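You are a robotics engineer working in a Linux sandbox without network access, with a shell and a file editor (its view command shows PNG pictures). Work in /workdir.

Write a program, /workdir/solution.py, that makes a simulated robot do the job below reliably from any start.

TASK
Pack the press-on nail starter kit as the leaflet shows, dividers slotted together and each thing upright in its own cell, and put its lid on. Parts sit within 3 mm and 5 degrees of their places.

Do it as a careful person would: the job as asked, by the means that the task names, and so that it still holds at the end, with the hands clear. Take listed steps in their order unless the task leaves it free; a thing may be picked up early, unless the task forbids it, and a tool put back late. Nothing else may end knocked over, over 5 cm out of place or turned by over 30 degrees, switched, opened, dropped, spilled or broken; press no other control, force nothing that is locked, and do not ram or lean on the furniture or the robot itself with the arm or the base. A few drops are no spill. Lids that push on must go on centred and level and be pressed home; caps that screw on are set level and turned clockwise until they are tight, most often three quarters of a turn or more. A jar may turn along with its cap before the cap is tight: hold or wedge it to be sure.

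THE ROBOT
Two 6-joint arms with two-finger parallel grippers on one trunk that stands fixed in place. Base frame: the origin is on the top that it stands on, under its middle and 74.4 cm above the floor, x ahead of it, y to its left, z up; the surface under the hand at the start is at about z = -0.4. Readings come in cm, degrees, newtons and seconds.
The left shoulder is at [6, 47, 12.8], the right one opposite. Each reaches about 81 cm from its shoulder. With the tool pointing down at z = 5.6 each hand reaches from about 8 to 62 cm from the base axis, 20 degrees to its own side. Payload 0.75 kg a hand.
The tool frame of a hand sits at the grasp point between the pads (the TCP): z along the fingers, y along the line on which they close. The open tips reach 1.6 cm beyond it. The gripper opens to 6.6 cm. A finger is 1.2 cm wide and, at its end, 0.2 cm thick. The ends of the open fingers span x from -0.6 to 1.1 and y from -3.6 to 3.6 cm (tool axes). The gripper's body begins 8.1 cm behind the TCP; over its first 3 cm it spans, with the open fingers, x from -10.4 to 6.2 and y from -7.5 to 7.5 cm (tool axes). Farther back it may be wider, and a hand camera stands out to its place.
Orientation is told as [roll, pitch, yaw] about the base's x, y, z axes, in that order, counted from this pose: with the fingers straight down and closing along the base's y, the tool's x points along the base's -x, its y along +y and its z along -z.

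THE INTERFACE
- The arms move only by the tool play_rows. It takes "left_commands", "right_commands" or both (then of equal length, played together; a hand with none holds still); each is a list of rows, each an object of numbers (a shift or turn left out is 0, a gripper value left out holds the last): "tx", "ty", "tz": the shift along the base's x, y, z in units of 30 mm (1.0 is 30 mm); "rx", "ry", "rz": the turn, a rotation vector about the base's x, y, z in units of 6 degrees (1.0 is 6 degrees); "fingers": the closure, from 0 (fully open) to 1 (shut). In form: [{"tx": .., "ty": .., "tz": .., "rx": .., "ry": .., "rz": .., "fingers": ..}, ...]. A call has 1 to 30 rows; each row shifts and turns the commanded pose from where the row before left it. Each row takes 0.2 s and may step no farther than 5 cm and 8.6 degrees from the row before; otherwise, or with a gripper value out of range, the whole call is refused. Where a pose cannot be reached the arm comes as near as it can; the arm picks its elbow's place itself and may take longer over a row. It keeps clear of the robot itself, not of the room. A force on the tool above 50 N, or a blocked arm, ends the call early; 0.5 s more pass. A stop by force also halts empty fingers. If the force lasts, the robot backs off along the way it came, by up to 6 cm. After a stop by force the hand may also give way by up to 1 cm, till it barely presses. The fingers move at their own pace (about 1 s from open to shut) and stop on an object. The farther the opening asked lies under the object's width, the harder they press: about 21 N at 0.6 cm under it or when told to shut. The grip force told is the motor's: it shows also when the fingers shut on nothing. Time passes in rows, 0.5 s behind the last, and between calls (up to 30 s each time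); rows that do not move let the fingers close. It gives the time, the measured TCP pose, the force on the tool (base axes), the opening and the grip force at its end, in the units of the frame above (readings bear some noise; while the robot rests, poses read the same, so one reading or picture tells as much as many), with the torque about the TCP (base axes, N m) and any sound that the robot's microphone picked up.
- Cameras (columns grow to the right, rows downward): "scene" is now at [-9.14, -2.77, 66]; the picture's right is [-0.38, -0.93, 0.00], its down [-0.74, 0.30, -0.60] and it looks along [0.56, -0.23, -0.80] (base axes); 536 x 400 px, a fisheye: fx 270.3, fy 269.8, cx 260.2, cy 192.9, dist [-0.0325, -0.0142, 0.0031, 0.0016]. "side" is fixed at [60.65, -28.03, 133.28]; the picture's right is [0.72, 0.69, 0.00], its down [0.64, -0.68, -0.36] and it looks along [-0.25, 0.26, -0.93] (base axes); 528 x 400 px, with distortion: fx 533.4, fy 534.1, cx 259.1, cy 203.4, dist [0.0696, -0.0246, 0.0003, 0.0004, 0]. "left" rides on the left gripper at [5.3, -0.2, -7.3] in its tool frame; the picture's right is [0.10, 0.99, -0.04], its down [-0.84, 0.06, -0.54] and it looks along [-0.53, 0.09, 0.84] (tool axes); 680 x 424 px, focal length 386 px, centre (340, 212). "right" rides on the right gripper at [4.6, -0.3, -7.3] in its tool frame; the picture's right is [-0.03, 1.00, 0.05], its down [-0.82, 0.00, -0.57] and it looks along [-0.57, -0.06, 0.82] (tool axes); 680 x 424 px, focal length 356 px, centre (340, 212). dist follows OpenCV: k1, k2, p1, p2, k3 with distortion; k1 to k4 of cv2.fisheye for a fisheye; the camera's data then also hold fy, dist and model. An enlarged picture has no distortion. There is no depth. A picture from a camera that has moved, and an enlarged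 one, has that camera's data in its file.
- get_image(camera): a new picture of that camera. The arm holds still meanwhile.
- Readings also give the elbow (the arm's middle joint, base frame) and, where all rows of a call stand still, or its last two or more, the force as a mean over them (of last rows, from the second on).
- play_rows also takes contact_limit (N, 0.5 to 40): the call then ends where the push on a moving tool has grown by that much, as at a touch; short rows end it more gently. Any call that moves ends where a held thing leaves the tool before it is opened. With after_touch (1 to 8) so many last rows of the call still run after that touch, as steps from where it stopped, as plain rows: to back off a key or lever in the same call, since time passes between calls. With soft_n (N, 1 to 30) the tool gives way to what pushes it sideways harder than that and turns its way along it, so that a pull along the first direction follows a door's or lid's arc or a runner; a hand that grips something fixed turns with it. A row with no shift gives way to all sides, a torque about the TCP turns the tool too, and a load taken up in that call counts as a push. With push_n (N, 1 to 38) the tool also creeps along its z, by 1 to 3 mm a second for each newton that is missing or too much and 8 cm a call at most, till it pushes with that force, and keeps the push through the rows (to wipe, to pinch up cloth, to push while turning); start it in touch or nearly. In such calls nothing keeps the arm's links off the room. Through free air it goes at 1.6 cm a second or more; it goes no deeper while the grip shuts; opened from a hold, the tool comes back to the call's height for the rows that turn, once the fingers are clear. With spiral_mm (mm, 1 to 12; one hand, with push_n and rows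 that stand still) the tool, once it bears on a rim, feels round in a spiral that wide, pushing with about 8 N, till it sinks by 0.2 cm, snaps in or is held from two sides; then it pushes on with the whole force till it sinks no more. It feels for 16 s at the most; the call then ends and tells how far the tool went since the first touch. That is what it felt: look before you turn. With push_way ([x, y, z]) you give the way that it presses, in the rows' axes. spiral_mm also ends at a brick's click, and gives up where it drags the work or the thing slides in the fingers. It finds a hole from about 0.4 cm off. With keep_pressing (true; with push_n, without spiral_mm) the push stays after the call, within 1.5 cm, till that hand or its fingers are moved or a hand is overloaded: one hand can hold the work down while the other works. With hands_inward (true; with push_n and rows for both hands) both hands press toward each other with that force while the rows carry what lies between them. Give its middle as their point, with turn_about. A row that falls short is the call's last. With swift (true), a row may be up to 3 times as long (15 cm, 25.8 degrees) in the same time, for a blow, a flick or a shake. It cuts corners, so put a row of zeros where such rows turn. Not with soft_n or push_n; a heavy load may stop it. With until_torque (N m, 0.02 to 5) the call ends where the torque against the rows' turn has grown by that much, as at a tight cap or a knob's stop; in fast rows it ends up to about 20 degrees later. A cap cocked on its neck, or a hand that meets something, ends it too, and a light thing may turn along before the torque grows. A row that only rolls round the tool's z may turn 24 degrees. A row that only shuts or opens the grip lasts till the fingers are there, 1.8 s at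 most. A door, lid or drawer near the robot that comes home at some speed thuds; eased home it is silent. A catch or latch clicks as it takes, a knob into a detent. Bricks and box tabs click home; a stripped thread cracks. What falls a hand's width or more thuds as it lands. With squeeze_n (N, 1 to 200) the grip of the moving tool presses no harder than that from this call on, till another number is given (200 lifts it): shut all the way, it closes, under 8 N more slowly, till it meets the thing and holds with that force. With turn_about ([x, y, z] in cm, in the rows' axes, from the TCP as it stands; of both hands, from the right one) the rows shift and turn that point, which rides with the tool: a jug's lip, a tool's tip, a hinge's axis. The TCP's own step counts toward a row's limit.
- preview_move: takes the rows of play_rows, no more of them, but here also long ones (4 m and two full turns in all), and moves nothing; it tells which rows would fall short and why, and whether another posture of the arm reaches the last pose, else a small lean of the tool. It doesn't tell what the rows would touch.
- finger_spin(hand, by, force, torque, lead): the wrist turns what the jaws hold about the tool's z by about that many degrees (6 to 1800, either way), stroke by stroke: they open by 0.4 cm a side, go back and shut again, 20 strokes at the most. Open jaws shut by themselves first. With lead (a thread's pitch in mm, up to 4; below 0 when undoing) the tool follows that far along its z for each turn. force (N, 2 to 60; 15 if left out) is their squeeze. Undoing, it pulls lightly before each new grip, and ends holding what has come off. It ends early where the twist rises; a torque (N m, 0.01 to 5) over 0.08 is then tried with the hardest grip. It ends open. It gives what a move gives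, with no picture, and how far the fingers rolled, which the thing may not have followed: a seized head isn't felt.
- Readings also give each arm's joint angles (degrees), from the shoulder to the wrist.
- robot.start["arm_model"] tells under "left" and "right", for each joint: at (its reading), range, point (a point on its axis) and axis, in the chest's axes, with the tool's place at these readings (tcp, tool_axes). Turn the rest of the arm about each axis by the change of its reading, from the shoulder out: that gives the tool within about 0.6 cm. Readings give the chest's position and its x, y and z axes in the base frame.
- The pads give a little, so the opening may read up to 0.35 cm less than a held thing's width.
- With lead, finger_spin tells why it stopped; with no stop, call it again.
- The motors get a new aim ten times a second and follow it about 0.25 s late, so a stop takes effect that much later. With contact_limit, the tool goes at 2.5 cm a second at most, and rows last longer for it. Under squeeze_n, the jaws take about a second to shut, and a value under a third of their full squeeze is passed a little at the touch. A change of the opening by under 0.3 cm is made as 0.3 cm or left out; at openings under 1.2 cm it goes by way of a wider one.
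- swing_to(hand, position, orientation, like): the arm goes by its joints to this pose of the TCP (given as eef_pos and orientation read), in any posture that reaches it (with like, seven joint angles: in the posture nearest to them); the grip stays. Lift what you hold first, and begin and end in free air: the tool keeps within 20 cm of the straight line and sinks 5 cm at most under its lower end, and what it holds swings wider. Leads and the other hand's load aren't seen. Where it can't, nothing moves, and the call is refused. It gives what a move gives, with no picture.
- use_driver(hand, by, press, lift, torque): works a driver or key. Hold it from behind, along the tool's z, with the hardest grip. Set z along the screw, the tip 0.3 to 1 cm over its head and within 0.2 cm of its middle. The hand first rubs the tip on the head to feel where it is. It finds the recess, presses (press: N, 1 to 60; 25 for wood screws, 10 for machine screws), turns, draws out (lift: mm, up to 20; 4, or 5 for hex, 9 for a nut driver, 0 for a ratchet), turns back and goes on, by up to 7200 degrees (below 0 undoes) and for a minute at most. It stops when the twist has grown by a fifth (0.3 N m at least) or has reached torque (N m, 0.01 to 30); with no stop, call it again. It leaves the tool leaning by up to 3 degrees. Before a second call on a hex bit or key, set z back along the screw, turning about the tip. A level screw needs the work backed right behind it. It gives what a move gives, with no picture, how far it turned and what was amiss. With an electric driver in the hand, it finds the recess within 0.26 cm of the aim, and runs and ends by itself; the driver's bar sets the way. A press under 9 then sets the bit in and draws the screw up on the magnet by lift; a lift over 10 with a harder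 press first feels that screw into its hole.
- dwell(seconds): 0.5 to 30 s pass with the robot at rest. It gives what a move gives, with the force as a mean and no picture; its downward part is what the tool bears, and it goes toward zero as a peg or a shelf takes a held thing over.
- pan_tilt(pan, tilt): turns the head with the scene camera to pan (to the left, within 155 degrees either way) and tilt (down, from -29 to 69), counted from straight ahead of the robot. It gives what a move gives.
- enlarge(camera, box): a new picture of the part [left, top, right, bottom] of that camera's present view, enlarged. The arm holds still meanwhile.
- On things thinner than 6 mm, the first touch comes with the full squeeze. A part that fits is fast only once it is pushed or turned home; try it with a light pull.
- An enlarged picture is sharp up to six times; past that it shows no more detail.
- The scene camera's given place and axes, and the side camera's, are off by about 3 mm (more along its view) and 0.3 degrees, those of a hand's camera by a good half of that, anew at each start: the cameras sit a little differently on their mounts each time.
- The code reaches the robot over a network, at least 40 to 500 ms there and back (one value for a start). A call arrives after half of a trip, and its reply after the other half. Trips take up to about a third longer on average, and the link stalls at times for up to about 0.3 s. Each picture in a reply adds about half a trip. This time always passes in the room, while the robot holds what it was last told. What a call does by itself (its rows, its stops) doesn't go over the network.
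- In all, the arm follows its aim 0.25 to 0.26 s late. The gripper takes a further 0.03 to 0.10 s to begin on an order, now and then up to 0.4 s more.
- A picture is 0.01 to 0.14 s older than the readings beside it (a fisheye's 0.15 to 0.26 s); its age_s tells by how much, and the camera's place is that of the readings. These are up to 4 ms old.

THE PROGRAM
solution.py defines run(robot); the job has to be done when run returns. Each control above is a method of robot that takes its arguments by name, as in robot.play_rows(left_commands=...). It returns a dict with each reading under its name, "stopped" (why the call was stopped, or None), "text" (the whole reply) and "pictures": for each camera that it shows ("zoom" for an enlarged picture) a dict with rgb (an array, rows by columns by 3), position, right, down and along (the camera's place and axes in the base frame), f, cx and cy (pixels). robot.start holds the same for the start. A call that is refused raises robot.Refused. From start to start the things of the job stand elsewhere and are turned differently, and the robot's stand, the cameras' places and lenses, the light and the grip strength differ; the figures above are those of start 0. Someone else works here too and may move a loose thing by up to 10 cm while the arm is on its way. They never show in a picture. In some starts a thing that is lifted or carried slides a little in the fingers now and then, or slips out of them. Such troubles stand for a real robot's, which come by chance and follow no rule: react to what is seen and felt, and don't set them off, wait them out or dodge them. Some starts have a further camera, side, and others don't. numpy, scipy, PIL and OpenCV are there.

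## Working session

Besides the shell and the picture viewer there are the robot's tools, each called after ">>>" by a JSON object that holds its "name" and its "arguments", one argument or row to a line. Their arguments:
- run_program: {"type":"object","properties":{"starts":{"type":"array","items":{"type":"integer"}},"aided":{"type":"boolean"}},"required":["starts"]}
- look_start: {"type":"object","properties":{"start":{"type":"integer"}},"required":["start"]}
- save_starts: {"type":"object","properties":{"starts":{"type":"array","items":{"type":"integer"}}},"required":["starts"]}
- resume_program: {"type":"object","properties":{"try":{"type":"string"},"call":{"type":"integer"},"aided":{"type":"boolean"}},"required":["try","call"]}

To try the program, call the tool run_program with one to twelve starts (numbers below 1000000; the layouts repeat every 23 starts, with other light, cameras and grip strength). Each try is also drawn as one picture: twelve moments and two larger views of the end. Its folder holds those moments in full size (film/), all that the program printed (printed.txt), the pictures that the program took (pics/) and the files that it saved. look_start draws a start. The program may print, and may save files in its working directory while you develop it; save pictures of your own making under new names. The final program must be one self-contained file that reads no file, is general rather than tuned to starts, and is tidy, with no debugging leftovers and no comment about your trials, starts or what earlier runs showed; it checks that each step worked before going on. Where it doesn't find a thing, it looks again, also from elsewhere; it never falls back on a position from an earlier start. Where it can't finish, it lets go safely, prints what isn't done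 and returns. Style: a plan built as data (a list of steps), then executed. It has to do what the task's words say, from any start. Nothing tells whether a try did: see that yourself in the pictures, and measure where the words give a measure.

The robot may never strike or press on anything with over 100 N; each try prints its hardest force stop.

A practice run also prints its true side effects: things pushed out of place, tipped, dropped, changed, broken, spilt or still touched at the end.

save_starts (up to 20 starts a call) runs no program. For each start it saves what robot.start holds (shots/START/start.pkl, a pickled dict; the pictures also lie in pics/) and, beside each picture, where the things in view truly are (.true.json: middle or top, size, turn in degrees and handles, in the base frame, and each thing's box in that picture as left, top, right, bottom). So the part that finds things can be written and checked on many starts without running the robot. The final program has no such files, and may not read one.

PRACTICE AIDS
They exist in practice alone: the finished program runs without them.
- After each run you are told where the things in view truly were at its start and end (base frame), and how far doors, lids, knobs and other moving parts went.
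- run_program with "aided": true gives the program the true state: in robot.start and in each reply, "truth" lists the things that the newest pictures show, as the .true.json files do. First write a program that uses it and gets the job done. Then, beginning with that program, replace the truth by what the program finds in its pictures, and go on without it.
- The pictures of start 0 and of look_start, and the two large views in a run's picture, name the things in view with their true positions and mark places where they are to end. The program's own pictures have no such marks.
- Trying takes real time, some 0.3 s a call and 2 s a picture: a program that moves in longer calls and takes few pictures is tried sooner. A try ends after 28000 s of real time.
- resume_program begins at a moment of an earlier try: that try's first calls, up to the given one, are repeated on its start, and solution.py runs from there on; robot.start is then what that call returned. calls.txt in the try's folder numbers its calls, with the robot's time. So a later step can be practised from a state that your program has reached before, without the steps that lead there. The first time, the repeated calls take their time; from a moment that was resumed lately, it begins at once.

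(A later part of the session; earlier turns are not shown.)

```bash
cd /workdir && ls && wc -l src/*.py && cat src/50_job.py
```

```text
__pycache__
cache
final.py
par.json
pics
runs
scs.pkl
shots
solution.py
src
start0
tools
   132 src/10_geometry.py
   148 src/20_shapes.py
   276 src/30_vision.py
   284 src/35_survey.py
   273 src/40_arm.py
   131 src/45_plan.py
   463 src/50_job.py
   113 src/dbg.py
    23 src/ex2.py
    23 src/ex3.py
    55 src/ex4.py
    31 src/ex5.py
    12 src/ex6.py
    28 src/ex_base.py
  1992 total


# ---------------------------------------------------------------- the plan

# Put a part on a base, at a goal in the base's frame, passing through gates on the way down.
# Let go at some height above the goal; below 0 the part is pressed home.
Step = namedtuple("Step", "part base goal gates release", defaults=[-0.3])
# At this height above its goal the part enters something narrow, with so much play along its
# x and y. It may have more room there if it is skewed by some yaw or shifted along its x.
Gate = namedtuple("Gate", "height play skew shift", defaults=[0.0, 0.0])

CELL_THINGS = ["glue", "oil", "buffer block", "lotion", "base coat", "top coat", "remover", "glitter"]
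CASES = ["red case", "blue case"]
# Where the leaflet's panels 4, 5 and 7 show what is in each cell and pocket, from left to right.
CELL_SPOTS = [(805, 155), (846, 163), (885, 168), (927, 183), (73, 407), (115, 416), (156, 430), (198, 440)]
POCKET_SPOTS = [(585, 368), (658, 385)]


def make_plan(cells, pockets):
    """The leaflet's steps in nominal sizes, in stages that are each checked before the next."""
    snug = (0.06, 0.06)
    ribs = Gate(3.2, (0.15, 0.09))
    slot = [Gate(6.2, (0.1, 0.2), skew=20 * DEG), ribs, Gate(1.6, (0.1, 0.12))]
    cell = [Gate(6.2, (0.2, 0.2)), Gate(1.1, (0.15, 0.15))]
    return [
        [Step("long divider", "box", at(0, 0, FLOOR), [Gate(6.2, (0.12, 0.3), skew=14 * DEG), ribs])],
        [Step(f"short divider {k + 1}", "box", at(x * PITCH, 0, FLOOR, 90 * DEG), slot)
         for k, x in enumerate((0, 1, -1))],
        [Step(name, "box", at((k - 1.5) * PITCH, 2.3, FLOOR), cell, 0.12) for k, name in enumerate(cells[:4])],
        [Step(name, "box", at((k - 1.5) * PITCH, -2.3, FLOOR), cell, 0.12) for k, name in enumerate(cells[4:])],
        [Step("upper tier", "box", at(0, 0, RIM - 0.45), [Gate(0.45, snug)])],
        [Step(name, "upper tier", at(side * 4.55, 0, 0.8),
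              [Gate(2.3, (0.1, 0.15), shift=side * 0.25), Gate(0.65, snug, shift=-side * 0.08)])
         for side, name in zip((-1, 1), pockets)],
        [Step("lid", "upper tier", at(0, 0, 1.35), [Gate(1.7, snug)], -0.8)],
    ]


def read_leaflet(scene, view, leaflet, spots, names):
    """Which of the named things the leaflet shows at each spot, by their colours."""
    patches = [apply(leaflet.pose, on_leaflet(square_grid(6, 2) + spot) * leaflet.scale) for spot in spots]
    seen = np.median(tone(lookup(view.rgb, view.project(patches))), 1)
    known = np.array([scene.tones[KINDS[name].solids[0][1]][1] for name in names])
    return [names[k] for k in linear_sum_assignment(norm((seen[:, None] - known)[..., 1:]) ** 2)[1]]


# ---------------------------------------------------------------- keeping track of things

def corners(part):
    """The corners of a part's bounding box; those at even places are the lower ones."""
    return np.array(block(*zip(part.shape.low, part.shape.high))[0])


def follow_slide(scene, views, part, frame, angle):
    """Slides a part in a frame's x-z plane and turns it about its y axis, if the views clearly ask for that."""
    pitches = np.unique(square_grid(angle, 0.16 / part.shape.radius))
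    poses = [frame @ twist([0, 0, 0, 0, pitch, 0]) @ inverse(frame) @ part.world() for pitch in pitches]
    shifts = np.insert(square_grid(1.2, 0.12), 1, 0, axis=1) @ frame[:3, :3].T
    scores, count = np.zeros((len(poses), len(shifts))), 0
    for view in views:
        edges = scene.edges(view, part, 3 + part.shape.radius / 2)
        slope_map = slopes(view, 0.05 * view.f / norm(part.middle() - view.world()[:3, 3]))
        count += len(edges.local)
        for k, pose in enumerate(poses if len(edges.local) else []):
            points = apply(pose, edges.local)
            normal = across(view, points, edges.along @ pose[:3, :3].T)[1]
            pixels = view.project(points + shifts[:, None])
            scores[k] += edge_scores(slope_map, pixels, normal, edges.step) * len(points)
    change = np.hypot(pitches[:, None] * part.shape.radius, norm(shifts))
    scores *= 1 - 0.1 * change
    k, j = np.unravel_index(scores.argmax(), scores.shape)
    scene.debug = (scores[change < 0.2].max(), scores[k, j], count, change[k, j])
    slid = scores[k, j] > max(5 + 1.3 * scores[change < 0.2].max(), 8 + 0.2 * count)
    if slid:
        part.place(at(*shifts[j]) @ poses[k])
    return slid


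class Bench:
    """The robot, and what it knows of the things before it."""

    def __init__(self, robot):
        self.robot, self.scene = robot, Scene()
        self.arms = [Arm(robot, "left"), Arm(robot, "right")]
        self.parts = {name: Part(name, 1.0 if name == "leaflet" else 0.96) for name in KINDS}
        self.head = None

    def holder(self, part):
        return next((arm for arm in self.arms if arm.held is part), None)

    def missing(self):
        return [part for part in self.parts.values() if part not in self.scene.bodies]

    def stack(self, part):
        """The part and those that it stands on, from the bottom up."""
        return [*self.stack(part.parent), part] if part else []

    def park(self, arm):
        if norm((arm.tool.pose - arm.rest)[:3, 3]) > 5:
            arm.follow(way(self.scene, arm, arm.rest))

    def travel(self, arm, pose):
        for other in self.arms:
            if other is not arm:
                self.park(other)
        arm.follow(way(self.scene, arm, pose))

    def overview(self):
        for arm in self.arms:
            self.park(arm)
        return self.head.panorama()

    def survey(self):
        """Finds the leaflet and the box, whose size gives that of the kit, and then the other parts."""
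        scene, leaflet, box = self.scene, self.parts["leaflet"], self.parts["box"]
        for pan, tilt in ((0, 55), (8, 50), (-8, 60)):
            self.head, scene.bodies = Head(self.robot, pan, tilt), []
            view = self.overview()
            map_ground(scene, view)
            for part, finder in ((leaflet, find_leaflet), (box, find)):
                if finder(scene, view, part) > PRESENT:
                    size_up(scene, view, part)
                    scene.bodies.append(part)
            if len(scene.bodies) == 2:
                break
        else:
            raise Trouble("the box or the leaflet is not in sight")
        for part in self.missing():
            part.resize(box.scale)
        self.search(view)
        for part in scene.bodies:
            learn_tones(scene, view, part)
        map_ground(scene, view)

    def search(self, view, least=PRESENT):
        """Looks all over a view for the missing parts, first as standing, then as fallen."""
        scene, wanted = self.scene, self.missing()
        for fallen, part in itertools.product((False, True), wanted):
            if part not in scene.bodies and find(scene, view, part, fallen) > least:
                scene.bodies.append(part)
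        for part in wanted:
            if part in scene.bodies:
                set_height(view, part, scene.table if part.name == "box" else ground_level(scene, view, part))
                fit_level(scene, view, part, 1, 0, 0.1, (3, 2))

    def lose(self, part):
        self.scene.bodies.remove(part)
        part.attach(None)

    def take_stock(self):
        """Checks, with the arms aside, that all is where it is thought to be, and looks for what is not."""
        view, box = self.overview(), self.parts["box"]
        for part in self.scene.bodies[1:]:
            if not part.parent and not self.locate(view, part):
                self.lose(part)
        self.search(view, 1.8 * PRESENT)
        for arm, x, y in ((0, 42, 24), (0, 38, 6), (1, 38, -14)):
            if self.missing():
                self.travel(self.arms[arm], at(x, y, 22) @ DOWN)
                self.search(self.head.balanced(self.hand_view(self.arms[arm])), 1.8 * PRESENT)
        self.search(view)
        view = self.head_view([box], 3)
        packed = [part for part in self.scene.bodies if part.rides_on(box) and "divider" not in part.name]
        for part in packed:
            fit(self.scene, [(view, part)], {part: self.looseness(part)})

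    def locate(self, view, part):
        """Follows a standing part to its place nearby. False if a head view has a good sight of it not being there."""
        scene, turns = self.scene, bool(part.kind.turns)
        if shown_pixels(scene, view, part)[2] < min(0.4, 2 / part.shape.radius):
            return True
        found = [(PRESENT * (0.8 + 0.06 * part.shape.radius), part.pose)]
        fit_level(scene, view, part, 0.3, 0, 3 * DEG * turns)
        found.append((presence(scene, view, part), part.pose))
        if found[1][0] < 0.4:
            settle(scene, view, part, 1.5, np.arange(-10, 11, 2) * DEG if turns else [0])
            found.append((presence(scene, view, part) - 0.05, part.pose))
        part.pose = max(found, key=lambda entry: entry[0])[1]
        return part.pose is not found[0][1]

    def head_view(self, parts, margin=1.5):
        """An enlarged view of these parts, with what the arms cover marked."""
        points = np.vstack([apply(part.world(), corners(part)) for part in parts])
        view = self.head.zoom(np.vstack([points + margin, points - margin]))
        for arm in self.arms:
            arm.hide(view)
        return view

    def hand_view(self, arm):
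        view = arm.view()
        arm.hide_fingers(view, 7)
        return view

    def looseness(self, part):
        """How far a part may be from where it is thought to be, as a covariance."""
        if part.parent in self.scene.bodies and part.name not in CELL_THINGS:
            return spread(part, 0.05, 0.12, 1.5 * DEG, 1 * DEG)
        if not self.holder(part):
            return spread(part, 0.25, 0.03 if part.parent else 0.12, 0.3 * DEG, 2 * DEG * bool(part.kind.turns))
        to_part = inverse(part.pose)
        transfer = np.array([untwist(to_part @ twist(1e-4 * e) @ part.pose) for e in np.eye(6)]).T / 1e-4
        transfer[5] *= bool(part.kind.turns)
        slide = np.diag([0.15, 0.04, 0.15, 0.7 * DEG, 2 * DEG, 0.7 * DEG])
        return transfer @ slide ** 2 @ transfer.T + 1e-8 * np.eye(6)

    def look(self, arm, parts, rival=None, in_free_air=False):
        """Measures the tool and these parts in one fit to the hand camera and the head camera.

        The parts are a stack from the bottom up, or one that the last is held over.
        A rival is another pose that the last may have.
        """
        scene, head, hand = self.scene, self.head_view(parts), self.hand_view(arm)
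        standing, last = [part for part in parts if part is not arm.held], parts[-1]
        for part in standing:
            if not part.parent and not self.locate(head, part):
                raise Trouble(f"the {part.name} is not where it was")
        arm.tool.pose, covariance = arm.calibration.predict(arm.q)
        before = {body: body.pose for body in [arm.tool, *parts]}
        if covariance[3:, 3:].trace() > (1.5 * DEG) ** 2:
            swivel(scene, hand, standing, 8 * DEG)
        elif in_free_air:
            follow_slide(scene, (hand, head), last, arm.tool.pose @ PADS, 25 * DEG)
        elif last is arm.held:
            parts = parts if last.kind.turns else standing
        elif parts == [last] or last.name in CELL_THINGS:
            level = at(*last.middle()) @ twist([0, 0, 0, np.pi / 2, 0, 0])
            follow_slide(scene, (hand, head), last, level, 8 * DEG * bool(last.kind.turns))
        free = {arm.tool: covariance} | {part: self.looseness(part) for part in parts if part is last or not part.parent}
        sights = list(itertools.product((hand, head), parts))
        fitted = fit(scene, sights, free, (12, 10, 8, 5, 3, 2), {arm.tool: before[arm.tool]})
        if rival is not None:
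            first = (1.15 * clarity(scene, (hand, head), [last]), last.pose)
            last.pose = rival
            fit(scene, [(hand, last), (head, last)], {last: free[last]})
            last.pose = max(first, (clarity(scene, (hand, head), [last]), last.pose), key=lambda entry: entry[0])[1]
        if clarity(scene, [hand], standing) < 0.25:
            for body in free:
                body.pose = before[body]
            raise Trouble(f"the hand camera does not show the {standing[0].name}")
        arm.calibration.correct(arm.tool.pose, fitted[arm.tool])

    def calibrate(self, arm):
        """Looks at the things on the arm's side, and at the box, from several postures."""
        shoulder, box = arm.linkage.shoulder, self.parts["box"]
        side = np.sign(shoulder[1])
        own = [part for part in self.scene.bodies[1:] if side * (part.middle() - box.middle())[1] > 12] or [box]
        mounted = arm.find_mount()
        for parts, yaw, height in ((own, 0, 18), (own, 50, 12), (own, -80, 15), ([box], -80, 13), ([box], 0, 15)):
            middle = np.mean([part.middle() for part in parts], 0)
            pose = at(*middle[:2], height, side * yaw * DEG) @ at(x=-5) @ DOWN
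            reach = pose[:2, 3] - shoulder[:2]
            pose[:2, 3] = shoulder[:2] + unit(reach) * np.clip(norm(reach), 24, 54)
            self.travel(arm, pose)
            mounted = mounted or arm.find_mount()
            self.look(arm, parts)

    def free_spots(self, part):
        """Poses on the bare table, between the arms, where a part can wait for another grasp."""
        scene, view = self.scene, self.head.reference
        steep = norm(slopes(view, 1.0).reshape(*view.clear.shape, -1))
        cell = 0.25
        rough = lookup(cv2.dilate(steep, np.ones((3, 3))), map_pixels(view, scene.table, cell)) > 0.1
        room = ndimage.distance_transform_edt(~rough) * cell
        rows, columns = np.nonzero(room[::4, ::4] > 1.5)
        places = MAP_CORNER + np.c_[columns, rows]
        stretch = np.max([norm(places - arm.linkage.shoulder[:2]) for arm in self.arms], 0)
        order = np.argsort(stretch + 3 * np.maximum(13 - norm(places), 0))
        foot = np.array(list(itertools.product(*np.linspace(part.shape.low, part.shape.high, 5).T[:2], [0])))
        others = scene.others(part)
        spots = []
        for place, yaw in itertools.product(places[order[:600]], np.array([90, 60, 120]) * DEG):
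            pose = at(*place, scene.table, yaw)
            points = apply(pose, foot)
            if (len(spots) < 8 and all(norm(spot[:2, 3] - place) > 3.5 for spot in spots)
                    and lookup(room, (points[:, :2] - MAP_CORNER) / cell).min() > 1.0
                    and clearance(points + UP, others, 2.0) == 2.0):
                spots.append(pose)
        return spots


# ---------------------------------------------------------------- doing the job

# Where to aim, beside a gate's middle, in one attempt after the other.
NUDGES = 0.08 * np.array([(0, 0), (0, 0), (0, 0), (1, 0), (0, 1), (-1, 0), (0, -1)])


class Job(Bench):
    def goal(self, step):
        """A step's goal at the kit's true size, as a frame that rides on its base."""
        goal = Body(step.goal.copy(), parent=self.parts.get(step.base))
        goal.pose[:3, 3] *= goal.parent.scale if goal.parent else 1
        return goal

    def is_done(self, step, within):
        part, goal = self.parts[step.part], self.goal(step)
        if part.parent is not goal.parent:
            return False
        miss = inverse(goal.pose) @ part.pose
        angle = norm(untwist(miss)[3:6 if part.kind.turns else 5])
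        return norm((apply(miss, part.shape.middle) - part.shape.middle) * [1, 1, 0.8]) < within and angle < 4 * DEG

    def pick(self, part, route):
        arm, grasp = route.arm, route.grasp
        part.place(route.source)

        def above(height):
            pose = part.world() @ grasp.pose
            return pose @ at(z=height / pose[2, 2])

        tips = np.vstack([finger_points(grasp.opening, side, FINGER[:1]) for side in SIDES])
        arm.set_fingers(FULL_OPENING)
        self.travel(arm, above(5.5))
        self.look(arm, self.stack(part))
        arm.set_fingers(grasp.opening)
        arm.align(above(2.2), tips, (0.3, 0.15, 0.4))
        arm.align(above(0), tips, (0.15, 0.06 if grasp.width < 1 else 0.1, 0.2), pace=0.6)
        arm.shut()
        if not 0.25 * grasp.width < arm.opening or not -0.45 < arm.opening - grasp.width < 0.3:
            raise Trouble(f"the fingers did not get the {part.name}")
        part.attach(arm.tool)
        part.pose = twist(untwist(part.pose @ grasp.pose) * [1, 0, 1, 0, 1, 0]) @ inverse(grasp.pose)
        arm.held, arm.grasp, arm.attempts = part, grasp, 0
        lifted = at(z=1.2) @ above(0)
        arm.follow(arm.line(arm.tool.pose, lifted, 0.25) + arm.line(lifted, at(z=3) @ lifted, 0.8))
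        self.look(arm, [part], in_free_air=True)

    def let_go(self, arm, base):
        arm.held.attach(base)
        arm.held = None
        arm.set_fingers(arm.grasp.opening)
        free = arm.tool.pose @ at(z=6 / arm.tool.pose[2, 2])
        aside = free @ at(y=2.5 * np.sign((arm.linkage.shoulder - free[:3, 3]) @ free[:3, 1]))
        arm.follow(arm.line(arm.tool.pose, free, 0.6) + arm.line(free, aside, 1.0))
        arm.set_fingers(FULL_OPENING)

    def seat(self, arm, step, goal):
        """Lowers the held part through a step's gates to its goal, and lets go."""
        part, feet, supports = arm.held, corners(arm.held)[::2], self.stack(goal.parent)

        def above(height, gate=Gate(0, 0), nudge=(0, 0)):
            return goal.world() @ at(*nudge) @ at(gate.shift, 0, height, gate.skew)

        def entry(gates):
            return above(gates[0].height + 1.4, gates[0]) @ inverse(part.pose)

        def bring(pose, pace=0.4):
            arm.move(pose @ inverse(part.pose), pace, touching=True)

        gates = min(([gate._replace(height=gate.height * part.scale, skew=side * gate.skew) for gate in step.gates]
                     for side in SIDES), key=lambda gates: strain(arm, entry(gates)))
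        nudges = {gate: iter(NUDGES) for gate in gates}
        self.travel(arm, entry(gates))
        self.look(arm, [*supports, part], in_free_air=True)
        first_seen = goal.world()
        while norm((goal.world() - first_seen)[:3, 3]) < 1.2:
            heights = apply(inverse(goal.world()) @ part.world(), feet)[:, 2]
            gate = next((gate for gate in gates if gate.height < heights.max() + 0.17), None)
            if gate is None:
                if step.release > 0:
                    arm.align(above(step.release), np.zeros(3), (0.06, 0.06, 0.12), part.pose, 0.4)
                else:
                    bring(above(step.release))
                self.let_go(arm, goal.parent)
                released, part.pose = part.pose, goal.pose
                self.look(arm, [*supports, part], released)
                return
            if heights.min() < gate.height + 0.25:
                bring(above(gate.height + 0.9))
                self.look(arm, [*supports, part], in_free_air=gate is gates[0])
            nudge = next(nudges[gate], None)
            if nudge is None:
                break
            arm.align(above(gate.height + 0.5, gate, nudge), feet, (*gate.play, 0.25), part.pose, 0.6)
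            bring(above(max(gate.height - 0.8, -0.25), gate, nudge))
            if gate.skew:
                bring(above(gate.height - 1.6), 0.6)
            self.look(arm, [*supports, part], in_free_air=len(gates) == 1)
        raise Trouble(f"the {part.name} does not go in")

    def waiting_places(self, step):
        """Steps that leave the part where it can be grasped anew, each with its cost."""
        part = self.parts[step.part]
        places = [(9 if "divider" in part.name else 3, Step(step.part, None, spot, [Gate(0.5, (0.2, 0.2))]))
                  for spot in self.free_spots(part)]
        if part.kind is SHORT_DIVIDER:
            taken = [other.pose[0, 3] for other in self.scene.bodies if other.kind is part.kind and other.parent]
            places += [(2, step._replace(goal=at(x, 0, FLOOR, 90 * DEG)))
                       for x in (-PITCH, PITCH) if all(abs(x - other) > 2 for other in taken)]
        return places

    def carry_out(self, step):
        """Brings a part to its goal or, if no grasp serves for that, to a place where another one does."""
        part = self.parts[step.part]
        for name in (step.part, step.base):
            if self.parts[name] in self.missing():
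                raise Trouble(f"the {name} is not in sight")

        def end(extra, step):
            return End(extra, self.goal(step).world(), step.gates[0].height + 2, step)

        planner, holder = Planner(self.scene, self.arms, part), self.holder(part)
        ends = [end(20 if holder and holder.attempts > 1 else 0, step)]
        if planner.route(part.world(), ends, holder).cost > 7:
            ends += [end(extra + planner.route(end(0, wait).pose, [end(0, step)]).cost, wait)
                     for extra, wait in self.waiting_places(step)]
        route = planner.route(part.world(), ends, holder)
        if route.cost == np.inf:
            raise Trouble(f"no arm can bring the {part.name} to its place")
        goal = self.goal(route.end.step)
        goal.place(route.destination)
        if not holder:
            self.pick(part, route)
        route.arm.attempts += 1
        self.seat(route.arm, route.end.step, goal)
        part.pose = min(alike(part, part.pose), key=lambda pose: abs(yaw_of(inverse(step.goal) @ pose)))

    def recover(self):
        """Frees the hands of what they do not really hold, and finds out where everything is."""
        for arm in self.arms:
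            arm.read(self.robot.dwell(seconds=0.5))
            if arm.held and arm.opening < max(0.25 * arm.grasp.width, arm.grasp.width - 0.5):
                self.lose(arm.held)
                arm.held = None
            if not arm.held and arm.opening < FULL_OPENING - 0.3:
                arm.set_fingers(max(arm.opening + 0.5, 1.3))
                self.park(arm)
                arm.set_fingers(FULL_OPENING)
        self.take_stock()

    def persist(self, action, *arguments):
        """Does something; after trouble, it takes stock and tries again."""
        for attempt in range(5):
            try:
                if attempt:
                    self.recover()
                return action(*arguments)
            except Trouble as trouble:
                last = trouble
        raise last

    def complete(self, stage):
        """Carries out the steps of a stage until a check of them all finds them done."""
        for within in (0.2, 0.25, 0.3):
            for step in stage:
                for _ in range(3):
                    if not self.is_done(step, within):
                        self.persist(self.carry_out, step)
            self.persist(self.take_stock)
            if all(self.is_done(step, within + 0.05) for step in stage):
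                return
        raise Trouble("a part does not stay in its place")


def run(robot):
    job = Job(robot)
    job.survey()
    view, leaflet = job.head.reference, job.parts["leaflet"]
    plan = make_plan(read_leaflet(job.scene, view, leaflet, CELL_SPOTS, CELL_THINGS),
                     read_leaflet(job.scene, view, leaflet, POCKET_SPOTS, CASES))
    for arm in reversed(job.arms):
        job.persist(job.calibrate, arm)
    for stage in plan:
        job.complete(stage)
```

```bash
cd /workdir && cat src/10_geometry.py src/20_shapes.py
```

```text
"""Packs the press-on nail starter kit.

Every part has a shape model whose edges are fitted to the pictures of the head
and hand cameras. The same fits calibrate the arms, whose readings are off by
millimetres and degrees. Lengths are in cm, angles in radians, poses are 4x4.
"""
import copy
import itertools
from collections import namedtuple

import cv2
import numpy as np
from scipy import ndimage
from scipy.linalg import block_diag
from scipy.optimize import linear_sum_assignment
from scipy.spatial import ConvexHull
from scipy.spatial.transform import Rotation

DEG = np.pi / 180
UP = np.array([0.0, 0.0, 1.0])


# ---------------------------------------------------------------- geometry

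def twist(d):
    """The pose given by a shift d[:3] and a rotation vector d[3:]."""
    pose = np.eye(4)
    pose[:3, :3] = cv2.Rodrigues(np.array(d[3:6], float))[0]
    pose[:3, 3] = d[:3]
    return pose


def untwist(pose):
    return np.r_[pose[:3, 3], Rotation.from_matrix(pose[:3, :3]).as_rotvec()]


def at(x=0.0, y=0.0, z=0.0, yaw=0.0):
    return twist([x, y, z, 0, 0, yaw])


def inverse(pose):
    out = np.eye(4)
    out[:3, :3] = pose[:3, :3].T
    out[:3, 3] = -pose[:3, :3].T @ pose[:3, 3]
    return out


def apply(pose, points):
    return np.asarray(points, float) @ pose[:3, :3].T + pose[:3, 3]


def yaw_of(pose):
    return np.arctan2(pose[1, 0], pose[0, 0])


def wrap(angle, period=2 * np.pi):
    return (angle + period / 2) % period - period / 2


def norm(v):
    return np.sqrt(np.sum(np.square(v), axis=-1))


def unit(v):
    return v / np.maximum(norm(v), 1e-9)[..., None]


class Shape:
    """A union of convex solids, each given as (corner points, material)."""

    def __init__(self, solids, scale=1.0):
        self.solids = [np.array(points, float) * scale for points, _ in solids]
        self.materials = [material for _, material in solids]
        self.points = np.vstack(self.solids)
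        planes, edges, first = [], [], 0
        for k, points in enumerate(self.solids):
            hull = ConvexHull(points)
            faces, face = np.unique(hull.equations.round(4) + 0.0, axis=0, return_inverse=True)
            planes.append(faces)
            for i, simplex in enumerate(hull.simplices):
                for corner, j in enumerate(hull.neighbors[i]):
                    if i < j and face[i] != face[j]:
                        edges.append((first + np.delete(simplex, corner), faces[face[[i, j]], :3], k))
            first += len(points)
        most = max(map(len, planes))
        self.planes = np.array([np.vstack([p] + [p[:1]] * (most - len(p))) for p in planes])
        self.ends, self.normals, self.owner = (np.array(column) for column in zip(*edges))
        self.low, self.high = self.points.min(0), self.points.max(0)
        self.middle = (self.low + self.high) / 2
        self.radius = norm(self.points - self.middle).max()

    def cast(self, origin, rays):
        """Distance, solid and surface normal of each ray's first hit."""
        slope = np.einsum("nk,spk->nsp", rays, self.planes[..., :3], optimize=True) + 1e-12
        reach = -(self.planes[..., :3] @ origin + self.planes[..., 3]) / slope
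        entries = np.where(slope < 0, reach, -np.inf)
        enter, leave = entries.max(2), np.where(slope > 0, reach, np.inf).min(2)
        enter = np.where((enter < leave) & (enter > 0), enter, np.inf)
        rows, solid = np.arange(len(rays)), enter.argmin(1)
        return enter[rows, solid], solid, self.planes[solid, entries[rows, solid].argmax(1), :3]

    def distance(self, points):
        """How far each point lies outside the shape, at the least."""
        beyond = np.einsum("nk,spk->nsp", points, self.planes[..., :3], optimize=True)
        return (beyond + self.planes[..., 3]).max(2).min(1)


class Body:
    """A frame, with or without a shape, that may ride on a parent."""

    def __init__(self, pose, shape=None, parent=None, name=""):
        self.pose, self.shape, self.parent, self.name = pose, shape, parent, name

    def world(self):
        return self.parent.world() @ self.pose if self.parent else self.pose

    def place(self, world):
        self.pose = inverse(self.parent.world()) @ world if self.parent else world

    def attach(self, parent):
        world, self.parent = self.world(), parent
        self.place(world)

    def rides_on(self, other):
        return self is other or (self.parent is not None and self.parent.rides_on(other))

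    def middle(self):
        return apply(self.world(), self.shape.middle)

    def seen_from(self, eye):
        """The shape that shows to an eye at this point of the body's frame."""
        return self.shape


# ---------------------------------------------------------------- the kit

# The kit's sizes are nominal; all are multiplied by one scale that is measured on the box.
COLOURS = {
    "pink": (224, 163, 178), "rib": (205, 185, 177), "cream": (228, 225, 214), "plum": (130, 80, 112),
    "rose": (238, 195, 207), "ribbon": (155, 84, 122), "red": (200, 62, 66), "yellow": (222, 190, 62),
    "orange": (232, 122, 66), "green": (70, 136, 76), "black": (54, 52, 51), "blue": (66, 98, 178),
    "teal": (58, 154, 154), "purple": (122, 70, 152), "paper": (235, 235, 230), "print": (178, 135, 140),
    "card": (230, 224, 209), "wine": (125, 78, 104), "coral": (215, 72, 76), "azure": (72, 108, 196),
    "finger": (40, 38, 38),
}
FLOOR, RIM, PITCH, TRAY = 0.4, 6.6, 4.6, 0.6
SIDES = (1, -1)


def block(x, y, z, material=None):
    return list(itertools.product(x, y, z)), material


def walls(x, y, inner_x, inner_y, z, material):
    return ([block((-x, x), (s * inner_y, s * y), z, material) for s in SIDES]
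            + [block((s * inner_x, s * x), (-inner_y, inner_y), z, material) for s in SIDES])


def prism(outline, y, material):
    return [(x, side, z) for x, z in outline for side in y], material


def turned(outline, material):
    return [(r * np.cos(a), r * np.sin(a), z) for r, z in outline for a in np.arange(20) * np.pi / 10], material


def box_solids():
    solids = walls(9.5, 4.9, 9.1, 4.5, (0, 6.58), "pink") + [block((-9.1, 9.1), (-4.5, 4.5), (0, FLOOR), "pink")]
    rib = [(0.185, FLOOR), (0.585, FLOOR), (0.585, 3.58), (0.37, 3.58), (0.185, 3.0)]
    for s, t in itertools.product(SIDES, SIDES):
        solids += [prism([(k * PITCH + s * a, z) for a, z in rib], (t * 4.1, t * 4.5), "rib") for k in (-1, 0, 1)]
        solids.append(([(t * x, s * a, z) for a, z in rib for x in (8.7, 9.1)], "rib"))
    return solids


def long_divider_solids():
    def flank(slot, s):
        return [(slot + s * 0.19, 1.55), (slot + s * 0.19, 2.86), (slot + s * 0.32, 3.18)]
    outlines = [flank(0, s) + flank(s * PITCH, -s) for s in SIDES]
    outlines += [flank(s * PITCH, s) + [(s * 9.02, 1.55), (s * 9.02, 3.18)] for s in SIDES]
    outlines.append(itertools.product((-9.02, 9.02), (0, 1.55)))
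    return [prism(outline, (-0.125, 0.125), "wine") for outline in outlines]


def short_divider_solids():
    return ([block((-4.42, 4.42), (-0.125, 0.125), (1.62, 3.17), "card")]
            + [block((s * 0.19, s * 4.42), (-0.125, 0.125), (0, 1.62), "card") for s in SIDES])


def tier_solids():
    return (walls(9.5, 4.9, 9.1, 4.5, (0.45, 3.05), "cream") + walls(9.1, 4.5, 8.4, 2.76, (0.8, 1.44), "plum")
            + [block((-9.0, 9.0), (-4.4, 4.4), (0, 0.8), "cream"),
               block((-0.7, 0.7), (-4.5, 4.5), (0.8, 3.05), "plum")])


def lid_solids():
    wing = [(0.78, 0.6), (3.1, 1.41), (3.5, 1.1)]
    return ([block((-9.9, 9.9), (-5.3, 5.3), (0, 2.1), "rose"),
             block((-9.9, 9.9), (-0.9, 0.9), (2.1, 2.12), "ribbon"),
             block((-0.9, 0.9), (-5.3, 5.3), (2.1, 2.12), "ribbon"),
             block((-0.78, 0.78), (-0.91, 0.91), (2.1, 3.82), "ribbon")]
            + [([(s * x, t * y, z) for x, y in wing for t in SIDES for z in (2.1, 3.2)], "ribbon") for s in SIDES])


def on_leaflet(spots, lift=0.0):
    """Points on the leaning leaflet, from places on its sheet of 1000 by 750."""
    flat = [((u - 500) * 0.0406, -lift, (750 - v) * 0.0387) for u, v in spots]
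    return apply(twist([0, 0, 0, -29.5 * DEG, 0, 0]), flat)


def leaflet_solids():
    sheet = list(itertools.product((0, 1000), (0, 750)))
    box = np.array([(68, 133), (238, 174), (234, 215), (214, 286), (44, 246), (44, 208)])
    drawings = [box + panel for panel in ((0, 0), (240, 0), (480, 0), (720, 0), (0, 219))]
    drawings += [[(177, 535), (372, 578), (368, 630), (342, 724), (152, 678), (147, 634)],
                 list(itertools.product((588, 893), (553, 725)))]
    return ([(np.vstack([on_leaflet(sheet), on_leaflet(sheet, -0.1)]), "paper")]
            + [(np.vstack([on_leaflet(d), on_leaflet(d, 0.01)]), "print") for d in drawings])


# Where the fingertips' middle is on a part, the yaw of the pads' plane, and the width there.
Grip = namedtuple("Grip", "x z yaw width")
# turns: how often the part looks the same in a full turn; 0 if it is round.
Kind = namedtuple("Kind", "solids turns grips")


def bottle(colour, body, cap):
    solids = [turned([(body, 0), (body, 2.67), (0.75, 3.27)], colour), turned([(cap, 3.27), (cap, 5.44)], colour)]
    return Kind(solids, 0, [Grip(0, 4.1, 0, 2 * cap)])


def case(colour):
    solids = walls(3.7, 2.6, 3.2, 2.1, (0, 1.87), colour) + [block((-3.2, 3.2), (-2.1, 2.1), (0, 1.46), "cream")]
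    nail = [(0.65, 1), (1, 0.65), (0.92, -0.15), (0.52, -0.66), (0.05, -1)]
    for (x, size), y in itertools.product(zip(np.arange(-2, 3) * 1.25, (1, 0.83, 0.87, 0.83, 0.71)), (-1.04, 1.04)):
        outline = [(x + s * u * 0.62 * size, y + v * size) for u, v in nail for s in SIDES]
        solids.append(([(*spot, z) for spot in outline for z in (1.46, 1.55)], colour))
    return Kind(solids, 1, [Grip(0, 1.0, 0, 5.2)])


SHORT_DIVIDER = Kind(short_divider_solids(), 2, [Grip(x, 1.7, 0, 0.24) for x in (-2.2, -1.6, 1.6, 2.2)])
KINDS = {
    "leaflet": Kind(leaflet_solids(), 1, []),
    "box": Kind(box_solids(), 2, []),
    "lid": Kind(lid_solids(), 2, [Grip(0, 2.5, 0, 1.82)]),
    "upper tier": Kind(tier_solids(), 2, [Grip(0, 1.6, 90 * DEG, 1.4)]),
    "red case": case("coral"),
    "blue case": case("azure"),
    "long divider": Kind(long_divider_solids(), 2, [Grip(x, 1.4, 0, 0.24) for x in (-3.0, -1.6, 1.6, 3.0)]),
    "buffer block": Kind([block((-1.38, 1.38), (-1.38, 1.38), (0, 5.43), "orange")], 4, [Grip(0, 3.9, 0, 2.8)]),
    "glue": bottle("red", 1.45, 0.68),
    "oil": bottle("yellow", 1.52, 0.78),
    "lotion": bottle("green", 1.65, 0.87),
    "base coat": bottle("black", 1.54, 0.72),
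    "top coat": bottle("blue", 1.54, 0.72),
    "remover": bottle("teal", 1.64, 0.77),
    "glitter": bottle("purple", 1.42, 0.88),
    "short divider 1": SHORT_DIVIDER,
    "short divider 2": SHORT_DIVIDER,
    "short divider 3": SHORT_DIVIDER,
}


class Part(Body):
    """A thing of the kit. Its origin is in the middle of its foot, x along its length."""

    def __init__(self, name, scale):
        super().__init__(np.eye(4), name=name)
        self.kind = KINDS[name]
        self.resize(scale)

    def resize(self, scale):
        self.scale = scale
        self.shape = self.top = Shape(self.kind.solids, scale)
        if not self.kind.turns:
            self.top = Shape([(np.maximum(points, (-9, -9, 2.6)), colour) for points, colour in self.kind.solids], scale)

    def seen_from(self, eye):
        """From above, a bottle shows only its shoulder and cap: its side mirrors what is around it."""
        return self.top if unit(eye)[2] > np.cos(27 * DEG) else self.shape
```

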